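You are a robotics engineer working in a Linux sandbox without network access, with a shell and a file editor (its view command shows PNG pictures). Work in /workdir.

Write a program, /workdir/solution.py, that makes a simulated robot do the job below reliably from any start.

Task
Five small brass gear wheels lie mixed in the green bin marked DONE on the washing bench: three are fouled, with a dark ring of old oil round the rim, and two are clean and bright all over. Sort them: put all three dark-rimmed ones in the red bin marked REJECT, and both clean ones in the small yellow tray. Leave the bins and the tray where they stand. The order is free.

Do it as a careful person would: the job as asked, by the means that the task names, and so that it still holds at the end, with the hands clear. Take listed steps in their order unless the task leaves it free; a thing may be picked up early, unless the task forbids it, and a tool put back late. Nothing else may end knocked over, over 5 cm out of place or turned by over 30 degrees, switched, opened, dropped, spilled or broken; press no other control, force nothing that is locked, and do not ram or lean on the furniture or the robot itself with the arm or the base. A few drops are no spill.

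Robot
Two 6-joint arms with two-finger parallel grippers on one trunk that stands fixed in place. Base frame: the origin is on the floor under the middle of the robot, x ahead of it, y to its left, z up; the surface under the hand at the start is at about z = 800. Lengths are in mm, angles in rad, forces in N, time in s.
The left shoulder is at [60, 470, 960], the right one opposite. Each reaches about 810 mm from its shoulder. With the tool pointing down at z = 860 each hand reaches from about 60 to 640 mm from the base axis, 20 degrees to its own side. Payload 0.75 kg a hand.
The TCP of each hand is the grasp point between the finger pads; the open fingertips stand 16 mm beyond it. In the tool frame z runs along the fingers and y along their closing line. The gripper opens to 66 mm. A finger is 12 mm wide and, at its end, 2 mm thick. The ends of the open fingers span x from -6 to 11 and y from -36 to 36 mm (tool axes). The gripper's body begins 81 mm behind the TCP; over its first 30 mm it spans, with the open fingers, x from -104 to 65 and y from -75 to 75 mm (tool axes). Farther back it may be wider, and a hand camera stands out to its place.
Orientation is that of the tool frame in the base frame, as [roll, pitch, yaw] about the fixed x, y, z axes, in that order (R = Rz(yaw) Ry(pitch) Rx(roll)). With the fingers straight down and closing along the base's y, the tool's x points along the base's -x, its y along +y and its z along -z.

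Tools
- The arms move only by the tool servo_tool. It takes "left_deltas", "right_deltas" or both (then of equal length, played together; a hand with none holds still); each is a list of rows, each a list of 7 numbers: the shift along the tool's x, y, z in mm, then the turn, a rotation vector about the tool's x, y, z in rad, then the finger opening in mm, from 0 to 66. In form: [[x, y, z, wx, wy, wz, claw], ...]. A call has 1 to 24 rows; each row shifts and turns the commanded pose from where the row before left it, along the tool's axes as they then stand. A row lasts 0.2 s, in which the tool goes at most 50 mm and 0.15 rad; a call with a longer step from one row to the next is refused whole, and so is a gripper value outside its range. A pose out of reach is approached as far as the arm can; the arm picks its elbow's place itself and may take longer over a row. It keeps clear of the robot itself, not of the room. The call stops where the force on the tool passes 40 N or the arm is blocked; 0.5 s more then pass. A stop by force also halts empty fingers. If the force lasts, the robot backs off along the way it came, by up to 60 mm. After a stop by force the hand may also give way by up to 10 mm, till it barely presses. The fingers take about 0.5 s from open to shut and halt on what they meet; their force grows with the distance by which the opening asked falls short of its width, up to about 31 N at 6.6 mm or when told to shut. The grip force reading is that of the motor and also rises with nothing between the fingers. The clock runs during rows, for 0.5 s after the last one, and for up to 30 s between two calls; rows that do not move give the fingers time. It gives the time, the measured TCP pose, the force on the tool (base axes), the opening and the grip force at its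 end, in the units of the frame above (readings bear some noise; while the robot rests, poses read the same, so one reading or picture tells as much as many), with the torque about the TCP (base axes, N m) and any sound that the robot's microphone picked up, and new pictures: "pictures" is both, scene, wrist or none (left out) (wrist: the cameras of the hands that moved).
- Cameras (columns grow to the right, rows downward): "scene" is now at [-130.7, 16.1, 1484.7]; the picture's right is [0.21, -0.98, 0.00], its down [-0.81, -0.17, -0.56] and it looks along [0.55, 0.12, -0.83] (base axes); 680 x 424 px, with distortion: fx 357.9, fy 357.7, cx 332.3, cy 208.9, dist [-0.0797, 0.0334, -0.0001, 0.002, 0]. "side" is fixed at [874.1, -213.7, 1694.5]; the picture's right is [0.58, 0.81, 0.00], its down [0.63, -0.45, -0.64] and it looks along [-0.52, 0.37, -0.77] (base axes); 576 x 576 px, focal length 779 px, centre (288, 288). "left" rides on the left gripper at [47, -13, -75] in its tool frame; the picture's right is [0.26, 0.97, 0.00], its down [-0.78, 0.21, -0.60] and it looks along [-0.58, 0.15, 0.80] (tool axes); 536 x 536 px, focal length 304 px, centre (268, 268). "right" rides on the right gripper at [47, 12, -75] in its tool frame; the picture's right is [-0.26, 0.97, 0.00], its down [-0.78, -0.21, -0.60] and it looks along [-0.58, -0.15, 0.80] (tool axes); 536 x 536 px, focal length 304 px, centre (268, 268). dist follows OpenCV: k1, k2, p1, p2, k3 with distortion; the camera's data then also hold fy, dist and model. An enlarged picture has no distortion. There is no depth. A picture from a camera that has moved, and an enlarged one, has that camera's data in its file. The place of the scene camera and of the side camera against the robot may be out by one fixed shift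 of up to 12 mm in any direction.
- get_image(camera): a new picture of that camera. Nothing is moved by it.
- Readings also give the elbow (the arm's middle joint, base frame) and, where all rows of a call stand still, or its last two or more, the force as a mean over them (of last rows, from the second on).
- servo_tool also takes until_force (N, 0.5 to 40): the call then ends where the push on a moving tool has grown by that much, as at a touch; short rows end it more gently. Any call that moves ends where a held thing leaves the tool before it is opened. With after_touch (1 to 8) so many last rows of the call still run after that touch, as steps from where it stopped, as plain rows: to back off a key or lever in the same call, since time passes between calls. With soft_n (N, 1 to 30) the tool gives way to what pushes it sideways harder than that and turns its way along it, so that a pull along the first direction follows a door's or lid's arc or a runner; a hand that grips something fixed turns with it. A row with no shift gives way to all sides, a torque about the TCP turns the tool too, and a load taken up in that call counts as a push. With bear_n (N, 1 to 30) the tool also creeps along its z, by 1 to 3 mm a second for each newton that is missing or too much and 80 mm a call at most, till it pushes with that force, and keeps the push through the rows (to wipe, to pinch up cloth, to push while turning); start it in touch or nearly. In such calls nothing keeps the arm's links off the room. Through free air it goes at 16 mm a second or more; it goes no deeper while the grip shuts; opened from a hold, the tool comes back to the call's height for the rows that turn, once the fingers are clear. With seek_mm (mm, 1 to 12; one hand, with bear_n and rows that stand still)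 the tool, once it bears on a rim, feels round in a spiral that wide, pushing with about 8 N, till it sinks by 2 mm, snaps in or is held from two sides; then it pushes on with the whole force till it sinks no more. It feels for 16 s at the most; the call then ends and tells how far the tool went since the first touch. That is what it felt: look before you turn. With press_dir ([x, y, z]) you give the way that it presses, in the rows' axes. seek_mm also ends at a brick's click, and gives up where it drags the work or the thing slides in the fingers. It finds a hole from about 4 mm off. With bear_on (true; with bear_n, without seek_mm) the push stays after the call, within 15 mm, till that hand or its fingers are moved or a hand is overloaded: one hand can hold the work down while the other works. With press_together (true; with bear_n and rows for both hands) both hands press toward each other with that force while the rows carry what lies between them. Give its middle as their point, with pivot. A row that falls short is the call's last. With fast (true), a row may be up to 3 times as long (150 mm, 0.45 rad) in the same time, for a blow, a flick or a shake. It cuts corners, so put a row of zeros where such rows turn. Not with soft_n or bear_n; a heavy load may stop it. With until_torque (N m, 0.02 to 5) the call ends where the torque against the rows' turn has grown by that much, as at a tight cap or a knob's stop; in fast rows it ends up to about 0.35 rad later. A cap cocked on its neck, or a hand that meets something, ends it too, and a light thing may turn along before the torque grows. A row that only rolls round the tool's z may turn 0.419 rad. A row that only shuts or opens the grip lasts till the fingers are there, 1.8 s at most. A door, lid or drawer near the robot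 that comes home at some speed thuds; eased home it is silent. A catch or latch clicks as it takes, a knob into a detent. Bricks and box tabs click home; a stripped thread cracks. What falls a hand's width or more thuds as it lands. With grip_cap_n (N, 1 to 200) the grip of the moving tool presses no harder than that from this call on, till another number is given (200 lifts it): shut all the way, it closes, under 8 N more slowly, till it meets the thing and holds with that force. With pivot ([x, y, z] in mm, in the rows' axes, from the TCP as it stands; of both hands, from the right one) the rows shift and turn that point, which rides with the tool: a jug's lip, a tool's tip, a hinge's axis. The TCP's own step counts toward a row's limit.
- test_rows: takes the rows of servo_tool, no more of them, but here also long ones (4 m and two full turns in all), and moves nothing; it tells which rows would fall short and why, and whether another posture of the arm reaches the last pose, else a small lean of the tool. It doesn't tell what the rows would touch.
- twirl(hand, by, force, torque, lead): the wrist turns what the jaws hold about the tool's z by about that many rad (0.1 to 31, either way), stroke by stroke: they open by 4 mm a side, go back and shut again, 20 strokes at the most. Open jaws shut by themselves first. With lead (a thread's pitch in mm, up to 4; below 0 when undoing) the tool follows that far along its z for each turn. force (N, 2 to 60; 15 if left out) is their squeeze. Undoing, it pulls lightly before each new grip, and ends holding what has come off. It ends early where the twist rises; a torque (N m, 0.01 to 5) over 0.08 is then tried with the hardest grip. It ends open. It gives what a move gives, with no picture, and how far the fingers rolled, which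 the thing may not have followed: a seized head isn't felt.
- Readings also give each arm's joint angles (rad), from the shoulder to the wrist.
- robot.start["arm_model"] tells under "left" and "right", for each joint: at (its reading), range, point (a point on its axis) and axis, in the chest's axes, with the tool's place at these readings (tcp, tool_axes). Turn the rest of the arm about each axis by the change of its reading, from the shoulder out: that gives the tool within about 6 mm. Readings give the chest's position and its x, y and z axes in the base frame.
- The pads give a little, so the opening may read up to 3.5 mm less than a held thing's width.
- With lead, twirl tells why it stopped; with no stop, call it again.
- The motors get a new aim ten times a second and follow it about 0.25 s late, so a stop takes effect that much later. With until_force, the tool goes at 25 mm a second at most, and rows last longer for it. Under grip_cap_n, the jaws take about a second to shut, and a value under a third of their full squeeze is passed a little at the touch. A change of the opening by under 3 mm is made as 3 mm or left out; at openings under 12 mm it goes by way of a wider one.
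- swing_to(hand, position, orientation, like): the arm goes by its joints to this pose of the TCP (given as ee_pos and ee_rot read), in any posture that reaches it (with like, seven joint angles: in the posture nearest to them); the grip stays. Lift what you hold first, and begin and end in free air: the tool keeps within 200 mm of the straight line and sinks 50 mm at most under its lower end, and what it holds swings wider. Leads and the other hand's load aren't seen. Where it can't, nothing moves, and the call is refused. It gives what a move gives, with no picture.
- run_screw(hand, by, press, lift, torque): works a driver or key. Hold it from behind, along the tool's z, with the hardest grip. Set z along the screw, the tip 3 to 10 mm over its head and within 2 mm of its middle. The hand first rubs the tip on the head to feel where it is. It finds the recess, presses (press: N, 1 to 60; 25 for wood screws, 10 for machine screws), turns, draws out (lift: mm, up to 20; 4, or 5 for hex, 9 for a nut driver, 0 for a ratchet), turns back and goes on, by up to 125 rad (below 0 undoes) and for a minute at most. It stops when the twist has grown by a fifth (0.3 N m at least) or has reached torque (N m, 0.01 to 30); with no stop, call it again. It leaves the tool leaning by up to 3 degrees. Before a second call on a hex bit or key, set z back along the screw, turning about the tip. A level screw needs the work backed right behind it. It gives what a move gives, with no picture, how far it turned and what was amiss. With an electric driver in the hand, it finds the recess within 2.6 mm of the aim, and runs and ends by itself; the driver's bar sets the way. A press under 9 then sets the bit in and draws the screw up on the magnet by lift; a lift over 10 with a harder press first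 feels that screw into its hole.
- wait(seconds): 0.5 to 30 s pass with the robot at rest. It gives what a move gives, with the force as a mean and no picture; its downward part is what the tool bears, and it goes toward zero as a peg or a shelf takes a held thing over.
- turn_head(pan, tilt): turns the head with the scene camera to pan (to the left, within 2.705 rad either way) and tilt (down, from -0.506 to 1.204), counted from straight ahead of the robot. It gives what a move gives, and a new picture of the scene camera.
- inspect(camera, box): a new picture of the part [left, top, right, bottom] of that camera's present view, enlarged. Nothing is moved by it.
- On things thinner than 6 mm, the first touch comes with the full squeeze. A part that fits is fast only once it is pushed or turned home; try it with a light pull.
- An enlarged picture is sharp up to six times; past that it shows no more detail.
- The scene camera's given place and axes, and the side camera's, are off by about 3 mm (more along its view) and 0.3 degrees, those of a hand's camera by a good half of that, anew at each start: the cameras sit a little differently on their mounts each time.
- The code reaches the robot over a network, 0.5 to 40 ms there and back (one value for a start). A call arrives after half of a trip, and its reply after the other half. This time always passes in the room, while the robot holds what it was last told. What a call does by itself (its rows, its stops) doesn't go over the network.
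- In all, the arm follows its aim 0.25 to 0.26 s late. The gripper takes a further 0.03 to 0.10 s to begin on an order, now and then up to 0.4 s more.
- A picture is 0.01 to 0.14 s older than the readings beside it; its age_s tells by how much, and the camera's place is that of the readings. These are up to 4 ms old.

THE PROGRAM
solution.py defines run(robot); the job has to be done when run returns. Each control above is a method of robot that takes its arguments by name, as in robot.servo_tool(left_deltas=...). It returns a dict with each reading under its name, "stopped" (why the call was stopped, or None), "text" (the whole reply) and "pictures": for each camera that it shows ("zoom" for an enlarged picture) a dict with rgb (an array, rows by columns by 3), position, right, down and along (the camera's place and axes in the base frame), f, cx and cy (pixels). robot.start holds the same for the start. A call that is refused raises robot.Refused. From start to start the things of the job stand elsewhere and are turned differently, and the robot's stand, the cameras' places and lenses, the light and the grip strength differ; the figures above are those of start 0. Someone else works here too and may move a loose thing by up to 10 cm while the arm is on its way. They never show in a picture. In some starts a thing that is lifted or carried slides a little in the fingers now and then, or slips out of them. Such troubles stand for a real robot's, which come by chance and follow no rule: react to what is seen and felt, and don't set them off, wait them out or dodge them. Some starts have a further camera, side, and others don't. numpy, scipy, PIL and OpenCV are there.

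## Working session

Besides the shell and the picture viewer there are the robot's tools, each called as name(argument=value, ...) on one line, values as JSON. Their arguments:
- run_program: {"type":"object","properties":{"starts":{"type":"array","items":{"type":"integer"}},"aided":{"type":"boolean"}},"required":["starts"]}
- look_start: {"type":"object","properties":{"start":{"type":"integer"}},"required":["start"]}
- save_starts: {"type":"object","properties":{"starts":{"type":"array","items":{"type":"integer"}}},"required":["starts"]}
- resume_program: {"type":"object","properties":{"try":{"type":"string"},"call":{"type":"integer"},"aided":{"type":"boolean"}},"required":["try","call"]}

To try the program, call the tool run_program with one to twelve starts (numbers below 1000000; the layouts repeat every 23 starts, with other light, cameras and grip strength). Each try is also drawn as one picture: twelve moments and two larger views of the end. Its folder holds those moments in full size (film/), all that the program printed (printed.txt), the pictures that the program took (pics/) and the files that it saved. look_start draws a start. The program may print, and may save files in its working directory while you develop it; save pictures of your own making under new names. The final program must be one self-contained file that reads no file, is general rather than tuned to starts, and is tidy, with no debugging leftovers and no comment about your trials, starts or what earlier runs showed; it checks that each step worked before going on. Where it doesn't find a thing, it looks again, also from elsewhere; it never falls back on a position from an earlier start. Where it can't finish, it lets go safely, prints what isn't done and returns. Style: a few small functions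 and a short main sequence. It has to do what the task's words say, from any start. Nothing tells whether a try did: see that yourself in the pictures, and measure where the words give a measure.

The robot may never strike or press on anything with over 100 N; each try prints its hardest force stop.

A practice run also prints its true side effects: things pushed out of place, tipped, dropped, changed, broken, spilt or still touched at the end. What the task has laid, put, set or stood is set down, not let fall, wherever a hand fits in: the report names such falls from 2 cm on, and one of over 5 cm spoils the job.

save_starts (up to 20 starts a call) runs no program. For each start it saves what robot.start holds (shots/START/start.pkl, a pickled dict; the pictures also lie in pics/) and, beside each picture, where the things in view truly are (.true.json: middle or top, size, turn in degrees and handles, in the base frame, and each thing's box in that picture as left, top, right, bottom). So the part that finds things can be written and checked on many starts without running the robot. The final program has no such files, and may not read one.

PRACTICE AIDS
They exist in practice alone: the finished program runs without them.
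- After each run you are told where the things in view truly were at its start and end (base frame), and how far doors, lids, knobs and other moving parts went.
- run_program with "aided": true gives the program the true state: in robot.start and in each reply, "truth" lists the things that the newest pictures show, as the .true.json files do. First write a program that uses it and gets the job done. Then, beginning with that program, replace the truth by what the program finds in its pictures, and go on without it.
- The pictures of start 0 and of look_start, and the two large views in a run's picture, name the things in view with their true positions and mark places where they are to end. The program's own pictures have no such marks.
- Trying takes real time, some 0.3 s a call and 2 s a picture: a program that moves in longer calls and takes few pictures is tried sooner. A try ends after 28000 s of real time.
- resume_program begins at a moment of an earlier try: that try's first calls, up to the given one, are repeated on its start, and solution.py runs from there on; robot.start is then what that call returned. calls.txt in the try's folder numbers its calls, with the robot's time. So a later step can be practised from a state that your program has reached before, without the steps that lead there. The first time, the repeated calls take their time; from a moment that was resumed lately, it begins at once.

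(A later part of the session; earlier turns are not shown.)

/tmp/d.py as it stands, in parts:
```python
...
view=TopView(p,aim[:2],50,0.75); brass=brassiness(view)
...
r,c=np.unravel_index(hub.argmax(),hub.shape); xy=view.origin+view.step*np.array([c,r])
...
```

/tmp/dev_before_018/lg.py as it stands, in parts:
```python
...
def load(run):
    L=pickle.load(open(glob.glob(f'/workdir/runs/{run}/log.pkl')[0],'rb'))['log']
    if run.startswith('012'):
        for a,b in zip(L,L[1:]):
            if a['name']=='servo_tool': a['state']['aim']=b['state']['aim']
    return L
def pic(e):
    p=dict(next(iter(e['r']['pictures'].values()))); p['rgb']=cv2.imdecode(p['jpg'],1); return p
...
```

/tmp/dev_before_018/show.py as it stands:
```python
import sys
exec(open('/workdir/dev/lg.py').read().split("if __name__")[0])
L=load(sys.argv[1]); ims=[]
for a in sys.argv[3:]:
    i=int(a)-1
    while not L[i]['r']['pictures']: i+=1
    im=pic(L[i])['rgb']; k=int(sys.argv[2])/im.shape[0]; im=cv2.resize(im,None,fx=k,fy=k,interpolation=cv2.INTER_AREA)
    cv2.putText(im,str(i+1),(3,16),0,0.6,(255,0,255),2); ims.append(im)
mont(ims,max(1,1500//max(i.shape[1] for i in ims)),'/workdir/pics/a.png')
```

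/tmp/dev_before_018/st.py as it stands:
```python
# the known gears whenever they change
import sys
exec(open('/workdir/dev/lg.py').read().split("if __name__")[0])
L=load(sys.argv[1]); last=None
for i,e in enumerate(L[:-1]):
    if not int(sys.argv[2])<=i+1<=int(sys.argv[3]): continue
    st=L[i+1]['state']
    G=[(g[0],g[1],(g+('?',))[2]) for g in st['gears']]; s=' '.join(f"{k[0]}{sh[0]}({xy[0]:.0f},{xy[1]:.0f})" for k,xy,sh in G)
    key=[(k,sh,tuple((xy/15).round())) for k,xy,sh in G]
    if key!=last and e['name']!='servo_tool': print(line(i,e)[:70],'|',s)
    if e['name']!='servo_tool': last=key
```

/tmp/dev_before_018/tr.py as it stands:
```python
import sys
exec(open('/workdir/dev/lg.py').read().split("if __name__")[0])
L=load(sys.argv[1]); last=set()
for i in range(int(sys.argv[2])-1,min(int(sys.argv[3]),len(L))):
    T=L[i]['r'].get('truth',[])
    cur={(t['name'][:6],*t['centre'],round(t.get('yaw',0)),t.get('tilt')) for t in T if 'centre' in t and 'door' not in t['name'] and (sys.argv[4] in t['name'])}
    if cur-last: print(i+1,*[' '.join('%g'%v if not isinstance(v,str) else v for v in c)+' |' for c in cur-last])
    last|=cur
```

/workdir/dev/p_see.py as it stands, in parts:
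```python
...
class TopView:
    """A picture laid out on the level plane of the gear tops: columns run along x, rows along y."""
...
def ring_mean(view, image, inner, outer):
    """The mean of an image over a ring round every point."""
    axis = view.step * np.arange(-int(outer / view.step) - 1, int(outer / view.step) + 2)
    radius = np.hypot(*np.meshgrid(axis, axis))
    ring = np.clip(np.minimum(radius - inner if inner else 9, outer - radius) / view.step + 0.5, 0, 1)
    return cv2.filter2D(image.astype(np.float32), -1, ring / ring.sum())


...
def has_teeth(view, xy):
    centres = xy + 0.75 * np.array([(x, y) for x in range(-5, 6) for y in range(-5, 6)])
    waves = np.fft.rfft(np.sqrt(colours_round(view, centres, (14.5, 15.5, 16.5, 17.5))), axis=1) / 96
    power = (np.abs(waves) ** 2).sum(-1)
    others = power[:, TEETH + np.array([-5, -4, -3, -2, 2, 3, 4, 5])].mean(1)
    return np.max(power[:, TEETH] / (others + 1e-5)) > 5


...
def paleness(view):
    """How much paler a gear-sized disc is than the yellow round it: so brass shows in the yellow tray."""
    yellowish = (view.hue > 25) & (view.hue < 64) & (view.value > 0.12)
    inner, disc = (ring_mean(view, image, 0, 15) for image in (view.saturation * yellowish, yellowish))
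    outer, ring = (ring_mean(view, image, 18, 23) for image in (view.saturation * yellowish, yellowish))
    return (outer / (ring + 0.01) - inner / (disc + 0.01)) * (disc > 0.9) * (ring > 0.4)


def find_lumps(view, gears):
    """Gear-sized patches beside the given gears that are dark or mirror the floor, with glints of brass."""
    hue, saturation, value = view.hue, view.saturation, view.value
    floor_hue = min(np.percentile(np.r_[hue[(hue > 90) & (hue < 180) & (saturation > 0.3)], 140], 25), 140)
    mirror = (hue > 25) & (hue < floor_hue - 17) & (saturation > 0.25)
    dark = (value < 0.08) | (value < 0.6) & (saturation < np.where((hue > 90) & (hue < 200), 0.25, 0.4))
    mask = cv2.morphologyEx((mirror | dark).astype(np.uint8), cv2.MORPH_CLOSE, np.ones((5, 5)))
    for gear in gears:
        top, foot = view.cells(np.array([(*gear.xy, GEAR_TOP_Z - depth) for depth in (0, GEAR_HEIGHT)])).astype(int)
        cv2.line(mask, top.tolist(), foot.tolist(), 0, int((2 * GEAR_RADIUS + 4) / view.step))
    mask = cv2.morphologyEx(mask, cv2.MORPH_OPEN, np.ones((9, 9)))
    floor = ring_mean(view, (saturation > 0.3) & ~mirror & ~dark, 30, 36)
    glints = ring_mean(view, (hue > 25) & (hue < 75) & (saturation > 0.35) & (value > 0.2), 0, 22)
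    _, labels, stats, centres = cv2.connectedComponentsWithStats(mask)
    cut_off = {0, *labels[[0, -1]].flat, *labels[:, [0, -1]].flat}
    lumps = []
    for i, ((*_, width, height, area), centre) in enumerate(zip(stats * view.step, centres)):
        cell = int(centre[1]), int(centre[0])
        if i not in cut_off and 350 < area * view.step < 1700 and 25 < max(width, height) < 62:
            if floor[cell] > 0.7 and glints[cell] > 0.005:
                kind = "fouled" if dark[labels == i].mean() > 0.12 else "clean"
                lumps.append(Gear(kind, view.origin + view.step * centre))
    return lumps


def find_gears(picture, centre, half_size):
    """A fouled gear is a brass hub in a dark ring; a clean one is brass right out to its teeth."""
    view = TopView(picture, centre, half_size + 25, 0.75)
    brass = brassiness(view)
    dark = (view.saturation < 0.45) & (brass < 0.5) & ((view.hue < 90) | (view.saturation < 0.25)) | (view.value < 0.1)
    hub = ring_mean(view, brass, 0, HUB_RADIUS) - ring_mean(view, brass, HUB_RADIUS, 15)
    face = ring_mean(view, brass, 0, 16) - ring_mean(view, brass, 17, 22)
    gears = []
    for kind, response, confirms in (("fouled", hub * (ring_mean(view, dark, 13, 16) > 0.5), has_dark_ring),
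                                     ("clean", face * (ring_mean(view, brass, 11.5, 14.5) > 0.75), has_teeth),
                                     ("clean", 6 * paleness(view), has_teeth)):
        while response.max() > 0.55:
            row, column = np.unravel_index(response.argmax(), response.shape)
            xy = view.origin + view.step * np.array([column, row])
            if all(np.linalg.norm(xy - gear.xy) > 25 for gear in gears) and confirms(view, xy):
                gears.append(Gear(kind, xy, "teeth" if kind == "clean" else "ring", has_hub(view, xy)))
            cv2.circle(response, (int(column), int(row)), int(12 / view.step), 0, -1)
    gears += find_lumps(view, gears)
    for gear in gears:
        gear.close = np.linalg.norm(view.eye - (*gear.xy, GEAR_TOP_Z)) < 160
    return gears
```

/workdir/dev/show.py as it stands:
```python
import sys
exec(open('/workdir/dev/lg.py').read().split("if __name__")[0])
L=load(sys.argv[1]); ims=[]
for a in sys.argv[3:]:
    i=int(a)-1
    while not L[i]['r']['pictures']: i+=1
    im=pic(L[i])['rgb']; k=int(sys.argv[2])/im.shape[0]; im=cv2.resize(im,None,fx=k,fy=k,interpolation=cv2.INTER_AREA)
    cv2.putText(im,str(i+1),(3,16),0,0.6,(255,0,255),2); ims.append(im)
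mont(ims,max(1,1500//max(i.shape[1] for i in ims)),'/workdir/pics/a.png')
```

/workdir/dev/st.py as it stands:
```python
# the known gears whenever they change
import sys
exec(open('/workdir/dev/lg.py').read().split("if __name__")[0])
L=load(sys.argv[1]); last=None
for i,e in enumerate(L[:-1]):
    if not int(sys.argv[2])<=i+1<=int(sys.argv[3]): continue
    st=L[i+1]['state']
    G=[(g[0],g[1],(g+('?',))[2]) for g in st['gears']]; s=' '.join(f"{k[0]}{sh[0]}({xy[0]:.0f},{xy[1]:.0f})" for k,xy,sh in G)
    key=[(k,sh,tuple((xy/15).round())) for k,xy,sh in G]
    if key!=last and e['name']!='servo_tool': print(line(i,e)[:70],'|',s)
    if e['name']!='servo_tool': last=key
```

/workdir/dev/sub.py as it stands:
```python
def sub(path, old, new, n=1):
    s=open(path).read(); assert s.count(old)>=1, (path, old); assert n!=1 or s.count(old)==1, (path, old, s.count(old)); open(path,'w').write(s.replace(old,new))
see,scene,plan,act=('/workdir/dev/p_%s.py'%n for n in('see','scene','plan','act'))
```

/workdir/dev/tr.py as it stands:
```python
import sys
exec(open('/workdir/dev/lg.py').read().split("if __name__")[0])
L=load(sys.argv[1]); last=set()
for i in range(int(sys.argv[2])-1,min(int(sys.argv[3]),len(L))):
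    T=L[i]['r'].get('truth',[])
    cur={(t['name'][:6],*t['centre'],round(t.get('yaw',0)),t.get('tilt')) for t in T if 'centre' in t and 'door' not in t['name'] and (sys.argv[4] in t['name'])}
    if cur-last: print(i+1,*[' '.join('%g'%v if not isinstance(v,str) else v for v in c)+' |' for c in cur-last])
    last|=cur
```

run_program(starts=[3,8,15], aided=true)

```text
start 3: the program ran to its end; ended at 1049 s after 582 calls; force stops 0; side effects: none; picture: runs/027_start3/film.png
truly, at the start (base frame, mm): oily pinion middle [505.0, 141.0, 812.0], turned 90.0 degrees; inspection reject bin top [506.0, 451.0, 804.0], turned 75.0 degrees; oily pinion middle [455.0, 171.0, 812.0], turned 90.0 degrees; oily pinion middle [555.0, 111.0, 812.0], turned 90.0 degrees; brass pinion middle [455.0, 111.0, 812.0], turned 90.0 degrees; first kit tray top [446.0, -131.0, 803.0], turned 155.0 degrees; brass pinion middle [555.0, 171.0, 812.0], turned 90.0 degrees; kit tray middle [446.0, -131.0, 820.0], turned 154.0 degrees; parts bin middle [505.0, 141.0, 845.0], turned -90.0 degrees; parts bin middle [506.0, 451.0, 835.0], turned 75.0 degrees
truly, at the end (base frame, mm): oily pinion middle [495.0, 455.0, 812.0], turned 128.0 degrees; inspection reject bin top [505.0, 451.0, 804.0], turned 75.0 degrees; oily pinion middle [449.0, 456.0, 812.0], turned -43.0 degrees; oily pinion middle [550.0, 443.0, 812.0], turned 7.0 degrees; brass pinion middle [441.0, -142.0, 811.0], turned -137.0 degrees; first kit tray top [446.0, -131.0, 803.0], turned 155.0 degrees; brass pinion middle [608.0, 204.0, 812.0], turned 89.0 degrees; parts bin middle [505.0, 451.0, 835.0], turned 75.0 degrees; sponge middle [480.0, -880.0, 816.0]
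truly, parts that move: wash button slides from 0 (shut) to 4 (open) mm: -0 at the start, -0 to -0 on the way, -0 at the end; wash time dial turns from 0 (shut) to 60 (open) degrees: 0 at the start, 0 to 0 on the way, 0 at the end; washing bench first drawer slides from 0 (shut) to 331 (open) mm: 0 at the start, 0 to 0 on the way, 0 at the end; ultrasonic cleaner power switch turns from 0 (shut) to 90 (open) degrees: 0 at the start, 0 to 0 on the way, 0 at the end; cleaner lid turns from 0 (shut) to 100 (open) degrees: -0 at the start, -0 to -0 on the way, -0 at the end; drying cabinet door turns from 0 (shut) to 110 (open) degrees: 0 at the start, 0 to 0 on the way, 0 at the end; drying heat dial turns from 0 (shut) to 120 (open) degrees: 0 at the start, 0 to 0 on the way, 0 at the end; drying cabinet power switch turns from 0 (shut) to 90 (open) degrees: 0 at the start, 0 to 0 on the way, 0 at the end
-12.]
   slide 291 [596. 201.] lump
Trouble: the clean gear has moved.
305 left clean [596. 201.] -> green [421. -12.]
   slide 305 [596. 201.] lump
Trouble: the clean gear has moved.
319 left clean [596. 201.] -> green [409. -12.]
   slide 319 [596. 201.] lump
Trouble: the clean gear has moved.
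331 left clean [596. 201.] -> green [409. -12.]
   slide 331 [596. 201.] lump
Trouble: the clean gear has moved.
345 left clean [596. 201.] -> green [421. -12.]
   slide 345 [596. 201.] lump
Trouble: the clean gear has moved.
359 left clean [596. 201.] -> green [409. -12.]
   slide 359 [596. 201.] lump
Trouble: the clean gear has moved.
371 left clean [596. 201.] -> green [421. -12.]
   slide 371 [596. 201.] lump
Trouble: the clean gear has moved.
383 left clean [596. 201.] -> green [421. -12.]
   slide 383 [596. 201.] lump
Trouble: the clean gear has moved.
397 left clean [596. 201.] -> green [421. -12.]
   slide 397 [596. 201.] lump
Trouble: the clean gear has moved.
411 left clean [596. 201.] -> green [409. -12.]
   slide 411 [596. 201.] lump
Trouble: the clean gear has moved.
425 left clean [596. 201.] -> green [409. -12.]
   slide 425 [596. 201.] lump
Trouble: the clean gear has moved.
437 left clean [596. 200.] -> green [421. -12.]
   slide 437 [596. 200.] lump
Trouble: the clean gear has moved.
449 left clean [596. 200.] -> green [409. -12.]
   slide 449 [596. 200.] lump
Trouble: the clean gear has moved.
463 left clean [595. 200.] -> green [421. -12.]
   slide 463 [595. 200.] lump
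Trouble: the clean gear has moved.
477 left clean [596. 200.] -> green [421. -12.]
   slide 477 [596. 200.] lump
Trouble: the clean gear has moved.
491 left clean [596. 200.] -> green [421. -12.]
   slide 491 [596. 200.] lump
Trouble: the clean gear has moved.
505 left clean [595. 200.] -> green [421. -12.]
   slide 505 [595. 200.] lump
   slid to [584. 207.]
520 left clean [584. 207.] -> green [421. -12.]
Trouble: the clean gear has moved.
530 left clean [599. 217.] -> green [421. -12.]
   slide 530 [599. 217.] lump
Trouble: the clean gear has moved.
544 left clean [599. 217.] -> green [421. -12.]
   slide 544 [599. 217.] lump
Trouble: the clean gear has moved.
558 left clean [599. 217.] -> green [421. -12.]
   slide 558 [599. 217.] lump
Trouble: the clean gear has moved.
572 left clean [599. 217.] -> green [409. -12.]
   slide 572 [599. 217.] lump
Trouble: the clean gear has moved.
Done: 3 of 3 fouled gears are in the red box.
Not done: 1 of 2 clean gears are in the yellow box.

start 8: the program ran to its end; ended at 372 s after 233 calls; force stops 2, the hardest at 40 N; side effects: none; picture: runs/027_start8/film.png
truly, at the start (base frame, mm): oily pinion middle [455.0, 116.0, 812.0], turned 90.0 degrees; inspection reject bin top [480.0, 379.0, 804.0], turned 6.0 degrees; oily pinion middle [405.0, 146.0, 812.0], turned 90.0 degrees; oily pinion middle [505.0, 86.0, 812.0], turned 90.0 degrees; brass pinion middle [405.0, 86.0, 812.0], turned 90.0 degrees; first kit tray top [368.0, -100.0, 803.0], turned 102.0 degrees; brass pinion middle [505.0, 146.0, 812.0], turned 90.0 degrees; kit tray middle [368.0, -100.0, 820.0], turned 100.0 degrees; parts bin middle [455.0, 116.0, 845.0], turned -90.0 degrees; parts bin middle [480.0, 379.0, 835.0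], turned 6.0 degrees; wash button middle [692.0, 195.0, 962.0], slid to -0.0 (shut 0.0, open 4.0); drying cabinet door middle [628.0, -311.0, 1000.0], turned to 0.0 degrees (shut 0.0, open 110.0); ultrasonic cleaner power switch middle [686.0, 80.0, 957.0], turned to 0.0 degrees (shut 0.0, open 90.0)
truly, at the end (base frame, mm): oily pinion middle [476.0, 339.0, 812.0], turned 119.0 degrees; inspection reject bin top [480.0, 379.0, 804.0], turned 6.0 degrees; oily pinion middle [523.0, 344.0, 812.0], turned -95.0 degrees; oily pinion middle [475.0, 403.0, 812.0], turned 66.0 degrees; brass pinion middle [357.0, -70.0, 811.0], turned 97.0 degrees; first kit tray top [366.0, -93.0, 803.0], turned 102.0 degrees; brass pinion middle [374.0, -110.0, 811.0], turned -35.0 degrees; parts bin middle [480.0, 379.0, 835.0], turned 6.0 degrees; drying heat dial middle [637.0, -555.0, 1025.0], turned to 0.0 degrees (shut 0.0, open 120.0); drying cabinet power switch middle [636.0, -665.0, 1025.0], turned to 0.0 degrees (shut 0.0, open 90.0); sponge middle [430.0, -880.0, 816.0]
truly, parts that move: wash button slides from 0 (shut) to 4 (open) mm: -0 at the start, -0 to -0 on the way, -0 at the end; drying cabinet door turns from 0 (shut) to 110 (open) degrees: 0 at the start, 0 to 0 on the way, 0 at the end; ultrasonic cleaner power switch turns from 0 (shut) to 90 (open) degrees: 0 at the start, 0 to 0 on the way, 0 at the end; drying heat dial turns from 0 (shut) to 120 (open) degrees: 0 at the start, 0 to 0 on the way, 0 at the end; drying cabinet power switch turns from 0 (shut) to 90 (open) degrees: 0 at the start, 0 to 0 on the way, 0 at the end; wash time dial turns from 0 (shut) to 60 (open) degrees: 0 at the start, 0 to 0 on the way, 0 at the end; washing bench first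 drawer slides from 0 (shut) to 331 (open) mm: 0 at the start, 0 to 0 on the way, 0 at the end; cleaner lid turns from 0 (shut) to 100 (open) degrees: -0 at the start, -0 to -0 on the way, -0 at the end
   SET clean gaps [ 2. -0.] [  77. -107.]
   STOP call 44 stopped in row 4 (left hand): the force on the tool passed its limit at 40 N (the readings are from after the stop); the commanded pose is now the mea
   SET fouled gaps [56. 22.] [ -75. -105.]
   SETUP DONE 61 (array([454., 118.]), -90.0)
75 left fouled [503.  86.] -> red 
99 left fouled [455. 118.] -> red 
119 left clean [505. 148.] -> yellow 
140 left fouled [354.  88.] -> red 
   STOP call 150 stopped in row 1 (left hand): the force on the tool passed its limit at 40 N (the readings are from after the stop); the commanded pose is now the mea
163 right clean [346.  41.] -> yellow 
   slide 165 [346.  41.] teeth
   slid to [365.  44.]
180 left clean [365.  44.] -> yellow 
   slide 182 [365.  44.] teeth
   slid to [386.  85.]
195 right clean [386.  85.] -> yellow 
Done: 3 of 3 fouled gears are in the red box.
Done: 2 of 2 clean gears are in the yellow box.

start 15: the program ran to its end; ended at 373 s after 251 calls; force stops 0; side effects: none; picture: runs/027_start15/film.png
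truly, at the start (base frame, mm): oily pinion middle [455.0, -151.0, 812.0], turned 90.0 degrees; inspection reject bin top [399.0, 107.0, 804.0], turned 129.0 degrees; oily pinion middle [405.0, -121.0, 812.0], turned 90.0 degrees; oily pinion middle [505.0, -181.0, 812.0], turned 90.0 degrees; brass pinion middle [405.0, -181.0, 812.0], turned 90.0 degrees; first kit tray top [449.0, -411.0, 803.0], turned 107.0 degrees; brass pinion middle [505.0, -121.0, 812.0], turned 90.0 degrees; parts bin middle [399.0, 107.0, 835.0], turned 129.0 degrees; drying cabinet door middle [628.0, -311.0, 1000.0], turned to 0.0 degrees (shut 0.0, open 110.0); kit tray middle [449.0, -411.0, 820.0], turned 105.0 degrees; parts bin middle [455.0, -151.0, 845.0], turned -90.0 degrees; drying heat dial middle [636.0, -555.0, 1025.0], turned to 0.0 degrees (shut 0.0, open 120.0); ultrasonic cleaner power switch middle [686.0, 80.0, 957.0], turned to 0.0 degrees (shut 0.0, open 90.0); drying cabinet power switch middle [636.0, -665.0, 1025.0], turned to 0.0 degrees (shut 0.0, open 90.0); washing bench first drawer middle [498.0, 120.0, 676.0], slid to 0.0 (shut 0.0, open 331.0)
truly, at the end (base frame, mm): oily pinion middle [364.0, 76.0, 812.0], turned 163.0 degrees; inspection reject bin top [396.0, 103.0, 804.0], turned 129.0 degrees; oily pinion middle [375.0, 110.0, 812.0], turned 74.0 degrees; oily pinion middle [416.0, 154.0, 812.0], turned -107.0 degrees; brass pinion middle [444.0, -426.0, 811.0], turned 111.0 degrees; first kit tray top [448.0, -411.0, 803.0], turned 107.0 degrees; brass pinion middle [437.0, -387.0, 811.0], turned 137.0 degrees; kit tray middle [448.0, -411.0, 820.0], turned 106.0 degrees; drying heat dial middle [636.0, -555.0, 1025.0], turned to 0.0 degrees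 (shut 0.0, open 120.0); drying cabinet power switch middle [636.0, -665.0, 1025.0], turned to 0.0 degrees (shut 0.0, open 90.0); sponge middle [430.0, -880.0, 816.0]
truly, parts that move: drying cabinet door turns from 0 (shut) to 110 (open) degrees: 0 at the start, 0 to 0 on the way, 0 at the end; drying heat dial turns from 0 (shut) to 120 (open) degrees: 0 at the start, 0 to 0 on the way, 0 at the end; ultrasonic cleaner power switch turns from 0 (shut) to 90 (open) degrees: 0 at the start, 0 to 0 on the way, 0 at the end; drying cabinet power switch turns from 0 (shut) to 90 (open) degrees: 0 at the start, 0 to 0 on the way, 0 at the end; washing bench first drawer slides from 0 (shut) to 331 (open) mm: 0 at the start, 0 to 0 on the way, 0 at the end; wash time dial turns from 0 (shut) to 60 (open) degrees: 0 at the start, 0 to 0 on the way, 0 at the end; wash button slides from 0 (shut) to 4 (open) mm: -0 at the start, -0 to -0 on the way, -0 at the end; washing bench second drawer slides from 0 (shut) to 331 (open) mm: 0 at the start, 0 to 0 on the way, 0 at the end
   SET fouled gaps [10. 96.] [-75.  -3.]
   SET clean gaps [22. 10.] [-76. 108.]
   SETUP DONE 61 (array([ 455., -151.]), -90.0)
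76 right clean [ 398. -173.] -> yellow 
106 right fouled [ 454. -150.] -> red 
129 right fouled [442. -80.] -> red 
163 right fouled [ 505. -181.] -> red 
   STOP call 174 stopped in row 6 (right hand): the held thing left the tool; the commanded pose is now the measured one
Trouble: the gear slipped out of the right hand.
180 right fouled [ 486. -177.] -> red 
Trouble: the fouled gear isn't seen where it was set down.
209 right clean [553. -95.] -> yellow 
   slide 209 [553. -95.] teeth
   slid to [ 503. -121.]
223 right clean [ 503. -121.] -> yellow 
Done: 3 of 3 fouled gears are in the red box.
Done: 2 of 2 clean gears are in the yellow box.
```

```bash
cd /workdir; python3 dev/lg.py 027_start3 290 306 | grep -v "inspect\|turn_head\|stopped in" | cut -c1-150;  python3 dev/lg.py 027_start3 505 530 | grep -v "inspect\|turn_head\|stopped in" | cut -c1-150; python3 dev/st.py 027_start3 60 530 | cut -c1-170 | tail -12; python3 dev/show.py 027_start3 370 293 295 297 303 507 509 519 523
```

```text
292 l approach/hover/travel n24 aim[549. 253. 970.] [  29.   18. -158.] s486 err[-87. -49.  -6.] F[-10.  11.  -2.] 15 w6.6
293 l approach/hover/travel n4 aim[596. 201. 958.] [  34.   21. -181.] s541 err[-94. -55.  -8.] F[-12.  16.  -2.] 20 w6.6
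294 get_image approach/hover/look/look_at_gears/picture
295 l slide_free/slide_free/look_closely n7 aim[596. 201. 854.] [  34.   21. -181.] s538 err[-25. -12.  -8.] F[-15.  12.   2.] 19 w6.6
296 get_image slide_free/look_closely/look/look_at_gears/picture
297 l slide_free/slide_free/look_closely n3 aim[596. 201. 833.] [  34.   21. -181.] s542 err[-10.  -3. -10.] F[-16.  13.   4.] 21 w6.6
298 get_image slide_free/look_closely/look/look_at_gears/picture
299 l park/travel/rise n8 aim[596. 201. 958.] [  34.   21. -181.] s541 err[-95. -56. -30.] F[ 1.  2. -8.] 8 w6.6
300 l take_turn/park/travel n24 aim[ 277.  548. 1038.] [  4.   3. -24.] s347 err[-16. -12.  -9.] F[ 1. -1. -7.] 8 w6.6
301 l take_turn/park/travel n4 aim[ 230.  600. 1050.] [0. 0. 0.] s369 err[-1. -2. -4.] F[-6. -6. -8.] 11 w6.6
306 l approach/hover/travel n24 aim[549. 253. 970.] [  29.   19. -158.] s487 err[-86. -51.  -8.] F[-11.  13.  -3.] 17 w6.6
506 l approach/hover/travel n24 aim[548. 252. 970.] [  29.   18. -158.] s487 err[-87. -53.  -8.] F[-10.  12.  -3.] 16 w6.6
507 l approach/hover/travel n4 aim[595. 200. 958.] [  33.   21. -181.] s542 err[-94. -58.  -9.] F[-12.  17.  -2.] 21 w6.6
508 get_image approach/hover/look/look_at_gears/picture
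509 l slide_free/slide_free/look_closely n7 aim[595. 200. 854.] [  34.   21. -181.] s538 err[-27. -16.  -8.] F[-15.  12.   3.] 19 w6.6
510 get_image slide_free/look_closely/look/look_at_gears/picture
511 l slide_free/slide_free/lower n3 aim[612. 217. 854.] [  34.   21. -181.] s540 err[-27. -16. -10.] F[-16.  12.   3.] 20 w6.6
512 l slide_free/slide_free/lower n3 aim[613. 217. 834.] [  34.   21. -181.] s544 err[-12.  -5.  -9.] F[-17.  12.   4.] 21 w6.6
513 l slide_free/slide_free/lower n1 aim[611. 215. 846.] [  34.   21. -181.] s541 err[-16.  -9. -22.] F[ 15. -10.  -4.] 18 w6.6
514 l slide_free/slide_free/lower n1 aim[615. 219. 858.] [  34.   21. -181.] s540 err[-26. -13. -28.] F[ 18. -13.  -6.] 23 w6.6
515 l slide_free/slide_free/drag n18 aim[569. 183. 858.] [  34.   21. -181.] s530 err[  7.   4. -47.] F[ 4. -2.  4.] 6 w6.6
516 l slide_free/slide_free/drag n1 aim[560. 175. 868.] [  34.   21. -181.] s529 err[  1.   3. -62.] F[ 17. -12.  -3.] 21 w6.2
517 l slide_free/drag/rise n6 aim[560. 175. 958.] [  34.   21. -181.] s540 err[-65. -36. -71.] F[ 1. -0. -7.] 7 w6.6
518 swing_to slide_free/slide_free/drag
519 l slide_free/slide_free/set_opening n3 aim[560. 175. 958.] [  34.   21. -181.] s540 err[-95. -55. -27.] F[-1.  2. -6.] 6 w51.5
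520 get_image slide_free/slide_free/look/look_at_gears/picture
521 l approach/hover/travel n8 aim[584. 207. 958.] [  28.   24. -139.] s565 err[-79. -66.  -9.] F[-2.  1.  1.] 2 w51.5
522 get_image approach/hover/look/look_at_gears/picture
523 l pick_up/look_closely n7 aim[587. 209. 854.] [  26.   25. -132.] s559 err[-21. -12.  -8.] F[-17.  14.   2.] 22 w51.5
524 get_image pick_up/look_closely/look/look_at_gears/picture
525 l park/travel/rise n7 aim[587. 209. 958.] [  28.   24. -132.] s565 err[-76. -64. -27.] F[ 18. -20.  -0.] 27 w51.5
526 l take_turn/park/travel n21 aim[ 230.  600. 1050.] [0. 0. 0.] s369 err[-2. -1. -3.] F[-5. -5. -8.] 11 w51.5
264 get_image slide_free/slide_free/look/look_at_gears/picture | cl(586,206) fr(489,449) fr(440,445) ct(444,-138) fr(544,436)
269 get_image slide_free/look_closely/look/look_at_gears/picture | cl(593,203) fr(489,449) fr(440,445) ct(444,-138) fr(544,436)
277 swing_to slide_free/slide_free/drag | cl(571,183) fr(489,449) fr(440,445) ct(444,-138) fr(544,436)
279 get_image slide_free/slide_free/look/look_at_gears/picture | cl(581,201) fr(489,449) fr(440,445) ct(444,-138) fr(544,436)
282 get_image approach/hover/look/look_at_gears/picture | cl(587,210) fr(489,449) fr(440,445) ct(444,-138) fr(544,436)
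285 get_image pick_up/look_closely/look/look_at_gears/picture | cl(600,216) fr(489,449) fr(440,445) ct(444,-138) fr(544,436)
288 turn_head _run/take_stock/survey/scene_picture | cl(596,201) fr(491,460) fr(443,457) ct(431,-135) fr(546,446)
291 inspect _run/take_stock/survey/zoom_on | cl(596,201) fr(491,461) fr(446,462) ct(430,-136) fr(545,448)
510 get_image slide_free/look_closely/look/look_at_gears/picture | cl(601,213) fr(491,461) fr(446,462) ct(430,-136) fr(545,448)
518 swing_to slide_free/slide_free/drag | cl(562,181) fr(491,461) fr(446,462) ct(430,-136) fr(545,448)
520 get_image slide_free/slide_free/look/look_at_gears/picture | cl(584,207) fr(491,461) fr(446,462) ct(430,-136) fr(545,448)
524 get_image pick_up/look_closely/look/look_at_gears/picture | cl(599,217) fr(491,461) fr(446,462) ct(430,-136) fr(545,448)
```

View /workdir/pics/a.png

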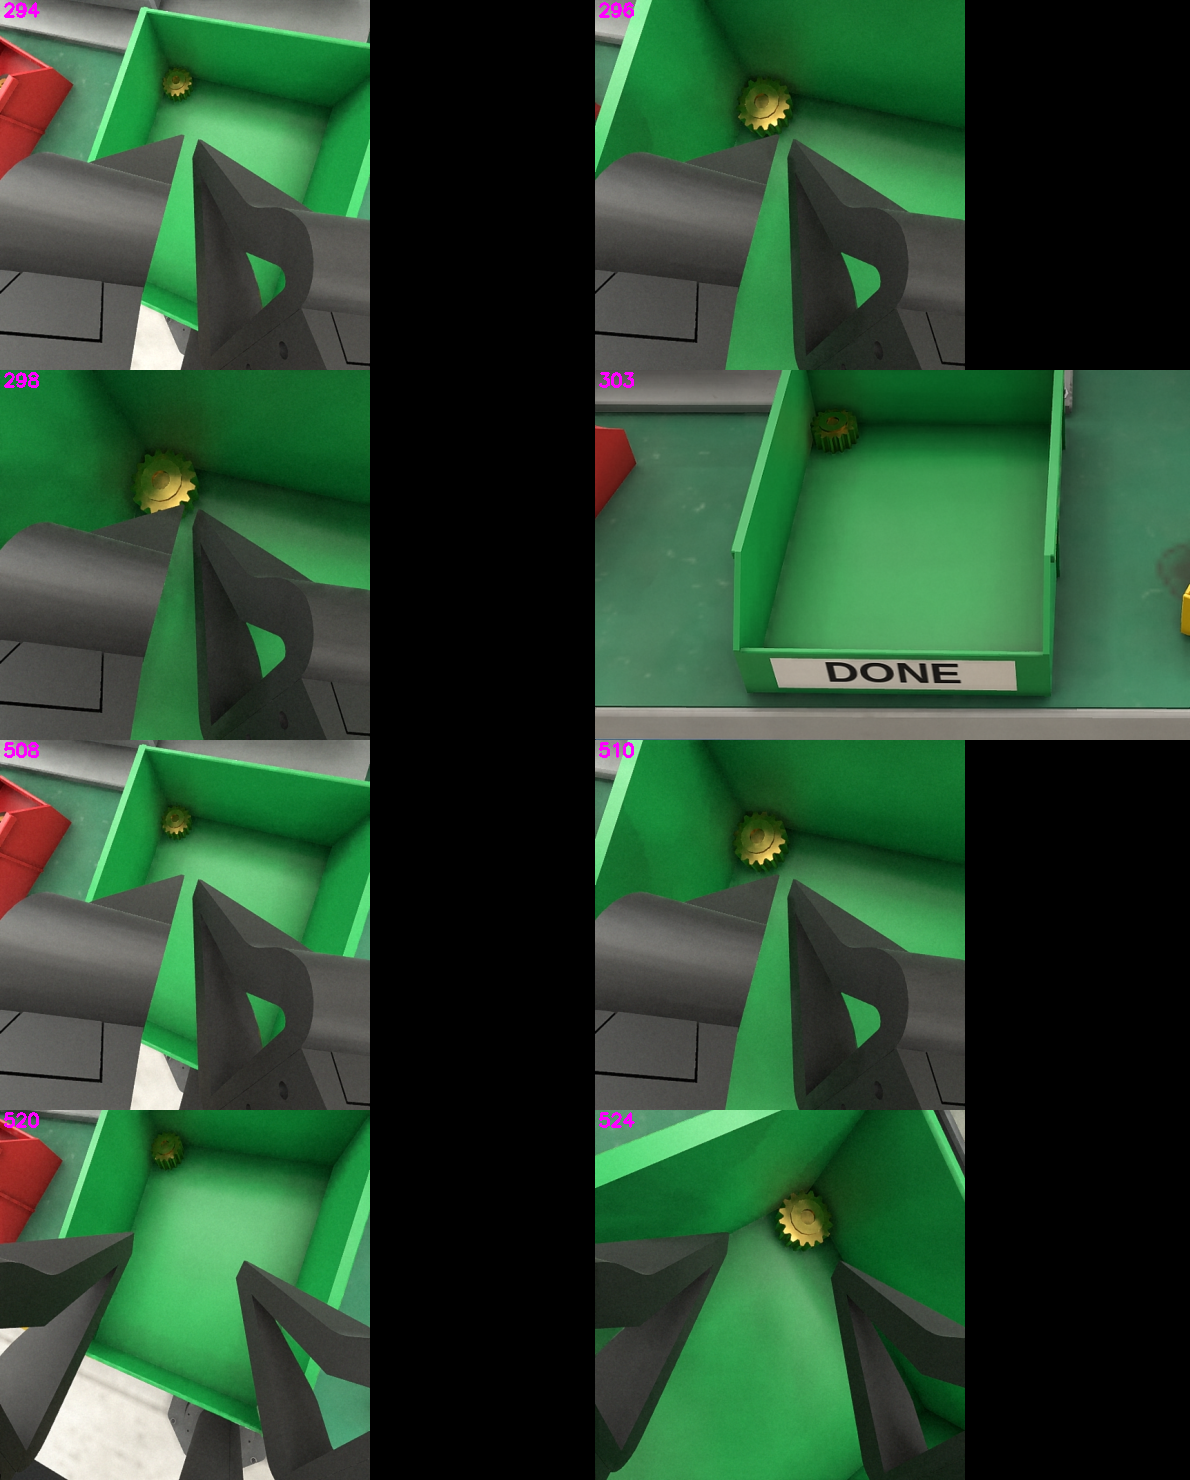

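```bash
cd /workdir; python3 dev/tr.py 027_start3 40 582 brass | cut -c1-100 | grep " [56][0-9][0-9] [12][0-9][0-9] "; python3 dev/lg.py 027_start3 1 290 | grep "slide_free" | grep -v "inspect\|turn_head\|stopped in\|get_image\|swing" | cut -c1-150;  python3 dev/lg.py 027_start8 160 196 | grep "slide_free" | grep -v "inspect\|turn_head\|stopped in\|get_image\|swing" | cut -c1-150; python3 dev/tr.py 027_start8 160 196 brass | cut -c1-100
```

```text
40 brass  543 162 812 90 0 | brass  454 111 812 90 0 |
42 brass  574 183 812 90 0 |
45 brass  602 208 812 90 0 |
48 brass  611 214 812 90 0 |
51 brass  612 215 812 90 0 |
54 brass  612 216 812 90 0 |
114 brass  454 112 812 90 0 | brass  612 217 812 90 0 |
261 brass  609 207 812 89 0 |
275 brass  609 206 812 89 0 |
276 brass  608 206 812 89 0 |
432 brass  608 204 812 89 0 |
216 l slide_free/slide_free/look_closely n7 aim[584.  94. 854.] [ 33. -12. -75.] s517 err[-22.   8.   4.] F[-14.  12.   2.] 18 w5.5
218 l slide_free/slide_free/lower n1 aim[591. 108. 854.] [ 33. -12. -75.] s514 err[-17.   6.   3.] F[ 6. -7.  2.] 9 w5.5
219 l slide_free/slide_free/lower n3 aim[587. 109. 833.] [ 33. -12. -75.] s521 err[-7.  2.  4.] F[-14.  10.   3.] 18 w5.5
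220 l slide_free/slide_free/lower n1 aim[589. 109. 835.] [ 33. -12. -75.] s522 err[-7.  2.  4.] F[-16.  12.   2.] 20 w5.5
221 l slide_free/slide_free/drag n18 aim[561. 119. 835.] [ 33. -12. -75.] s494 err[27. -7. -9.] F[ 17. -12.   9.] 23 w3.9
222 l slide_free/slide_free/drag n4 aim[550. 123. 868.] [ 33. -12. -75.] s466 err[ -4.   5. -41.] F[ 14. -11.  -5.] 19 w5.1
223 l slide_free/drag/rise n6 aim[550. 123. 958.] [ 33. -12. -75.] s436 err[-61.  26. -41.] F[ 12. -10.  -3.] 17 w5.5
225 l slide_free/slide_free/set_opening n3 aim[550. 123. 958.] [ 33. -12. -75.] s436 err[-85.  32. -20.] F[-2.  1. -0.] 2 w51.1
253 l slide_free/slide_free/look_closely n7 aim[591. 223. 854.] [  32.   25. -179.] s534 err[-22. -15.  -5.] F[-5.  2.  3.] 6 w6.6
255 l slide_free/slide_free/lower n3 aim[608. 226. 854.] [  32.   25. -179.] s545 err[-24. -14.  -8.] F[-17.  12.   1.] 21 w6.6
256 l slide_free/slide_free/lower n3 aim[612. 226. 834.] [  32.   25. -179.] s550 err[-11.  -3.  -9.] F[-17.  12.   4.] 21 w6.6
257 l slide_free/slide_free/lower n1 aim[613. 226. 846.] [  32.   25. -179.] s549 err[-16.  -6. -21.] F[ 4. -2. -3.] 5 w6.6
258 l slide_free/slide_free/lower n1 aim[618. 229. 858.] [  32.   25. -179.] s550 err[-28. -10. -33.] F[-1.  1. -8.] 8 w6.6
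259 l slide_free/slide_free/drag n18 aim[584. 184. 858.] [  32.   25. -179.] s554 err[  3.   9. -52.] F[-16.  16.   3.] 23 w6.6
260 l slide_free/slide_free/drag n1 aim[576. 175. 868.] [  32.   25. -179.] s556 err[ -3.   7. -61.] F[-6.  5. -1.] 8 w6.6
261 l slide_free/drag/rise n6 aim[576. 175. 958.] [  33.   24. -179.] s565 err[-66. -43. -69.] F[ 16. -20.  -3.] 26 w6.6
263 l slide_free/slide_free/set_opening n3 aim[576. 175. 958.] [  33.   24. -179.] s565 err[-94. -66. -27.] F[ 13. -18.  -2.] 22 w51.5
268 l slide_free/slide_free/look_closely n7 aim[583. 204. 854.] [31. 14. 81.] s517 err[-22.  -8.  -6.] F[-8.  6.  3.] 10 w6.6
270 l slide_free/slide_free/lower n3 aim[600. 203. 854.] [31. 14. 81.] s531 err[-21.  -8.  -8.] F[-17.  12.   2.] 21 w6.6
271 l slide_free/slide_free/lower n3 aim[600. 203. 833.] [31. 14. 81.] s535 err[-10.  -1.  -8.] F[-15.  11.   3.] 18 w6.6
272 l slide_free/slide_free/lower n1 aim[602. 202. 845.] [31. 14. 81.] s534 err[-16.  -1. -21.] F[ 1.  0. -4.] 4 w6.6
273 l slide_free/slide_free/lower n1 aim[607. 203. 857.] [31. 14. 81.] s536 err[-26.  -3. -32.] F[-2.  2. -7.] 7 w6.6
274 l slide_free/slide_free/drag n18 aim[582. 179. 857.] [31. 14. 81.] s532 err[  9.  11. -49.] F[-16.  14.   8.] 23 w6.2
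275 l slide_free/slide_free/drag n1 aim[573. 171. 868.] [31. 14. 81.] s529 err[  9.  13. -59.] F[18. -8.  2.] 20 w5.9
276 l slide_free/drag/rise n6 aim[573. 171. 958.] [31. 14. 81.] s532 err[-55. -22. -73.] F[ 13. -12.  -5.] 19 w6.6
278 l slide_free/slide_free/set_opening n3 aim[573. 171. 958.] [31. 14. 81.] s532 err[-84. -35. -27.] F[ 5. -7. -4.] 10 w51.5
169 r slide_free/slide_free/look_closely n7 aim[346.  41. 854.] [ 10.  -4. 191.] s590 err[-3.  1.  2.] F[-15. -30.  -3.] 34 w6.0
171 r slide_free/slide_free/lower n1 aim[351.  45. 854.] [ 11.  -3. 191.] s590 err[-4. -2.  2.] F[-15. -28.  -2.] 32 w6.0
172 r slide_free/slide_free/lower n3 aim[352.  48. 833.] [ 11.  -3. 191.] s590 err[-0. -1.  4.] F[-12. -23.   0.] 26 w6.0
173 r slide_free/slide_free/lower n1 aim[351.  46. 835.] [ 10.  -3. 191.] s590 err[0. 1. 2.] F[ -6. -12.   0.] 13 w6.0
174 r slide_free/slide_free/lower n1 aim[350.  44. 837.] [ 10.  -3. 191.] s590 err[ 1.  1. -0.] F[1. 0. 1.] 2 w6.0
175 r slide_free/slide_free/drag n18 aim[391.  85. 837.] [ 10.  -3. 191.] s644 err[-22. -24. -10.] F[-4. -6.  6.] 9 w6.0
176 r slide_free/slide_free/drag n4 aim[399.  94. 868.] [ 19.  11. 191.] s587 err[-35. -40. -39.] F[13. 27. -3.] 30 w5.5
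177 r slide_free/drag/rise n6 aim[399.  94. 958.] [ 20.  13. 191.] s565 err[-66. -61. -37.] F[ 9. 20. -1.] 22 w6.0
179 r slide_free/slide_free/set_opening n3 aim[399.  94. 958.] [ 20.  13. 191.] s565 err[-53. -33. -10.] F[1. 2. 1.] 3 w51.0
185 l slide_free/slide_free/look_closely n7 aim[360.  43. 854.] [ -1. -19. -90.] s472 err[4. 9. 9.] F[ 5. -2.  6.] 8 w5.5
187 l slide_free/slide_free/lower n1 aim[359.  52. 854.] [ -1. -19. -90.] s464 err[ 0.  9. -3.] F[  8. -11.   1.] 14 w5.5
188 l slide_free/slide_free/lower n3 aim[362.  47. 832.] [ -1. -19. -90.] s472 err[-0.  7.  4.] F[-10.  14.   3.] 17 w5.5
189 l slide_free/slide_free/lower n1 aim[362.  43. 834.] [ -1. -19. -90.] s474 err[0. 6. 4.] F[-12.  14.   0.] 19 w5.5
190 l slide_free/slide_free/drag n18 aim[388.  82. 834.] [ -1. -19. -90.] s463 err[ -1. -16.  -4.] F[  7. -14.  11.] 19 w5.7
191 l slide_free/slide_free/drag n4 aim[394.  93. 868.] [ -1. -19. -90.] s460 err[ -1.   8. -29.] F[ 13. -13.  -6.] 19 w5.5
192 l slide_free/drag/rise n6 aim[394.  93. 958.] [ -1. -19. -90.] s472 err[ -2.  41. -33.] F[ -2.   0. -10.] 11 w5.5
194 l slide_free/slide_free/set_opening n3 aim[394.  93. 958.] [ -1. -19. -90.] s472 err[ -2.  47. -23.] F[-1.  1. -8.] 8 w51.5
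160 brass  346 40 812 90 0 | brass  374 -110 811 -35 0 |
175 brass  361 55 812 90 0 |
176 brass  359 44 812 91 0 |
177 brass  359 43 812 91 0 |
190 brass  381 63 812 91 0 |
191 brass  386 86 812 95 0 |
```

```bash
cd /workdir; cat dev/t_det.py; python3 - <<'EOF'
exec(open('/workdir/dev/sub.py').read())
sub(see,'''def find_lumps(view, gears):
    """Gear-sized patches beside the given gears that are dark or mirror the floor, with glints of brass."""
    hue, saturation, value = view.hue, view.saturation, view.value
    floor_hue = min(np.percentile(np.r_[hue[(hue > 90) & (hue < 180) & (saturation > 0.3)], 140], 25), 140)
    mirror = (hue > 25) & (hue < floor_hue - 17) & (saturation > 0.25)
    dark = (value < 0.08) | (value < 0.6) & (saturation < np.where((hue > 90) & (hue < 200), 0.25, 0.4))
''','''def mirror_and_dark(view):
    """Where the view is yellower than the green round it, as brass is even where it mirrors that; and where dark."""
    hue, saturation, value = view.hue, view.saturation, view.value
    floor_hue = min(np.percentile(np.r_[hue[(hue > 90) & (hue < 180) & (saturation > 0.3)], 140], 25), 140)
    return ((hue > 25) & (hue < floor_hue - 17) & (saturation > 0.25),
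            (value < 0.08) | (value < 0.6) & (saturation < np.where((hue > 90) & (hue < 200), 0.25, 0.4)))


def mirroring(view):
    """How much more a gear-sized disc is yellowed than the green round it: so brass shows in a corner of the bin."""
    mirror, dark = mirror_and_dark(view)
    metal = mirror & ~dark
    return (ring_mean(view, metal, 0, 16) - ring_mean(view, metal, 17, 22)) * (ring_mean(view, metal, 11, 14) > 0.85)


def find_lumps(view, gears):
    """Gear-sized patches beside the given gears that are dark or mirror the floor, with glints of brass."""
    hue, saturation, value = view.hue, view.saturation, view.value
    mirror, dark = mirror_and_dark(view)
''')
sub(see,'''("clean", 6 * paleness(view), has_teeth)):''','''("clean", 6 * paleness(view), has_teeth), ("clean", mirroring(view), has_teeth)):''')
EOF
cat > /tmp/t1.py <<'EOF'
exec(open('/workdir/dev/lg.py').read().split("if __name__")[0])
L=load('027_start3')
for c in (294,296,298,303,508,510,520,524,285,269,254,217):
    e=L[c-1]
    if not e['r']['pictures']: continue
    p=pic(e); print(c,[(g.kind,g.shows,g.xy.round(),g.hub) for g in find_gears(p,np.array([600,205.]),60)])
    v=TopView(p,np.array([600,205.]),60,0.75); r=mirroring(v); i=np.unravel_index(r.argmax(),r.shape); xy=v.origin+v.step*np.array(i[::-1]); print('    ',r.max().round(2),xy,has_teeth(v,xy))
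EOF
python3 /tmp/t1.py
```

```text
import sys
exec(open('/workdir/dev/lg.py').read().split("if __name__")[0])
ims=[]; N={}
def tile(p,xy,txt):
    im=(TopView(p,xy,40,0.6).rgb*255).astype(np.uint8); cv2.putText(im,txt,(2,12),0,0.42,(255,0,255),1); ims.append(im)
for run in sys.argv[1:]:
    L=load(run); rec=[]
    for i,e in enumerate(L):
        if not e['r']['pictures'] or e['name']=='turn_head' or e['args'].get('camera')=='scene' and e['name']=='get_image': continue
        p=pic(e); T=[t for t in e['r'].get('truth',[]) if 'pinion' in t['name'] and 'centre' in t]
        if e['name']=='inspect':
            c=p['position']+p['along']*(819-p['position'][2])/p['along'][2]; c=c[:2]; half=160; kind='z'
            key=(tuple(c.round(-1)),tuple(tuple(t['centre']) for t in T))
            if key in rec: continue
            rec.append(key)
        else:
            h=next(iter(e['r']['pictures'])); c=e['state']['aim'][h][:2]; half=100; z=e['state']['aim'][h][2]; kind='h' if z>900 else 'l' if z>835 else 'b'
            if e['state']['load'][h]:
                q=e['state']['aim'][h][:3]; held=[t for t in T if t['centre'][2]>822]
                if held: q=np.array(held[0]['centre'])
                p['rgb']=cv2.circle(p['rgb'].copy(),tuple(map(int,project(p,q))),int(p['f']*27/np.linalg.norm(q-p['position'])),(0,0,0),-1)
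        F=find_gears(p,c,half)
        same=lambda g,t: np.linalg.norm(g.xy-t['centre'][:2])<28 and (t['name'][0]=='o')==(g.kind=='fouled')
        for g in F:
            if g.shows!="lump" and not any(same(g,t) for t in T): tile(p,g.xy,f'{run[9:]}:{i+1}{kind} FALSE {g.kind[0]}')
        for t in T:
            if t['centre'][2]<822 and np.abs(t['centre'][:2]-c).max()<(half-10 if kind=='z' else 25):
                uv=project(p,np.array(t['centre'])); H,W=p['rgb'].shape[:2]
                if not(15<uv[0]<W-15 and 15<uv[1]<H-15): continue
                ok=any(same(g,t) for g in F if g.shows!="lump"); N.setdefault(kind,[]).append(ok)
                if not ok: tile(p,np.array(t['centre'][:2]),f'{run[9:]}:{i+1}{kind} miss {t["name"][0]}')
print(len(ims),{k:(sum(v),len(v)) for k,v in N.items()})
if ims: mont(ims[:45],9,'/workdir/pics/a.png')
294 [('clean', 'teeth', array([588., 211.]), np.True_)]
     0.83 [588.8 211. ] True
296 [('clean', 'teeth', array([602., 214.]), np.True_)]
     0.88 [601.5 214.8] True
298 [('clean', 'teeth', array([606., 216.]), np.True_)]
     0.81 [607.5 215.5] True
303 [('clean', 'lump', array([592., 202.]), False)]
     0.58 [599.2 202. ] True
508 [('clean', 'teeth', array([588., 209.]), np.True_)]
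     0.85 [588.  209.5] True
510 [('clean', 'teeth', array([601., 213.]), np.True_)]
     0.89 [601.5 213.2] True
520 [('clean', 'teeth', array([585., 208.]), np.True_)]
     0.76 [585. 208.] True
524 [('clean', 'teeth', array([598., 214.]), np.True_)]
     0.78 [598.5 214.8] True
285 [('clean', 'teeth', array([599., 214.]), np.True_)]
     0.77 [599.2 214.8] True
269 [('clean', 'lump', array([593., 203.]), False)]
     -0.0 [540. 145.] False
254 [('clean', 'teeth', array([604., 226.]), np.True_)]
     0.86 [604.5 226. ] True
217 []
     0.0 [540. 145.] False
```

```bash
cd /workdir; time python3 dev/t_det.py 027_start8 027_start15 025_start210 022_start210 019_start43 019_start46 019_start57 019_start58 019_start59 019_start60 021_start210
```

```text
216 {'z': (124, 140), 'h': (165, 187), 'l': (103, 124), 'b': (71, 118)}
real	1m58.812s
user	1m59.242s
sys	0m1.327s
```

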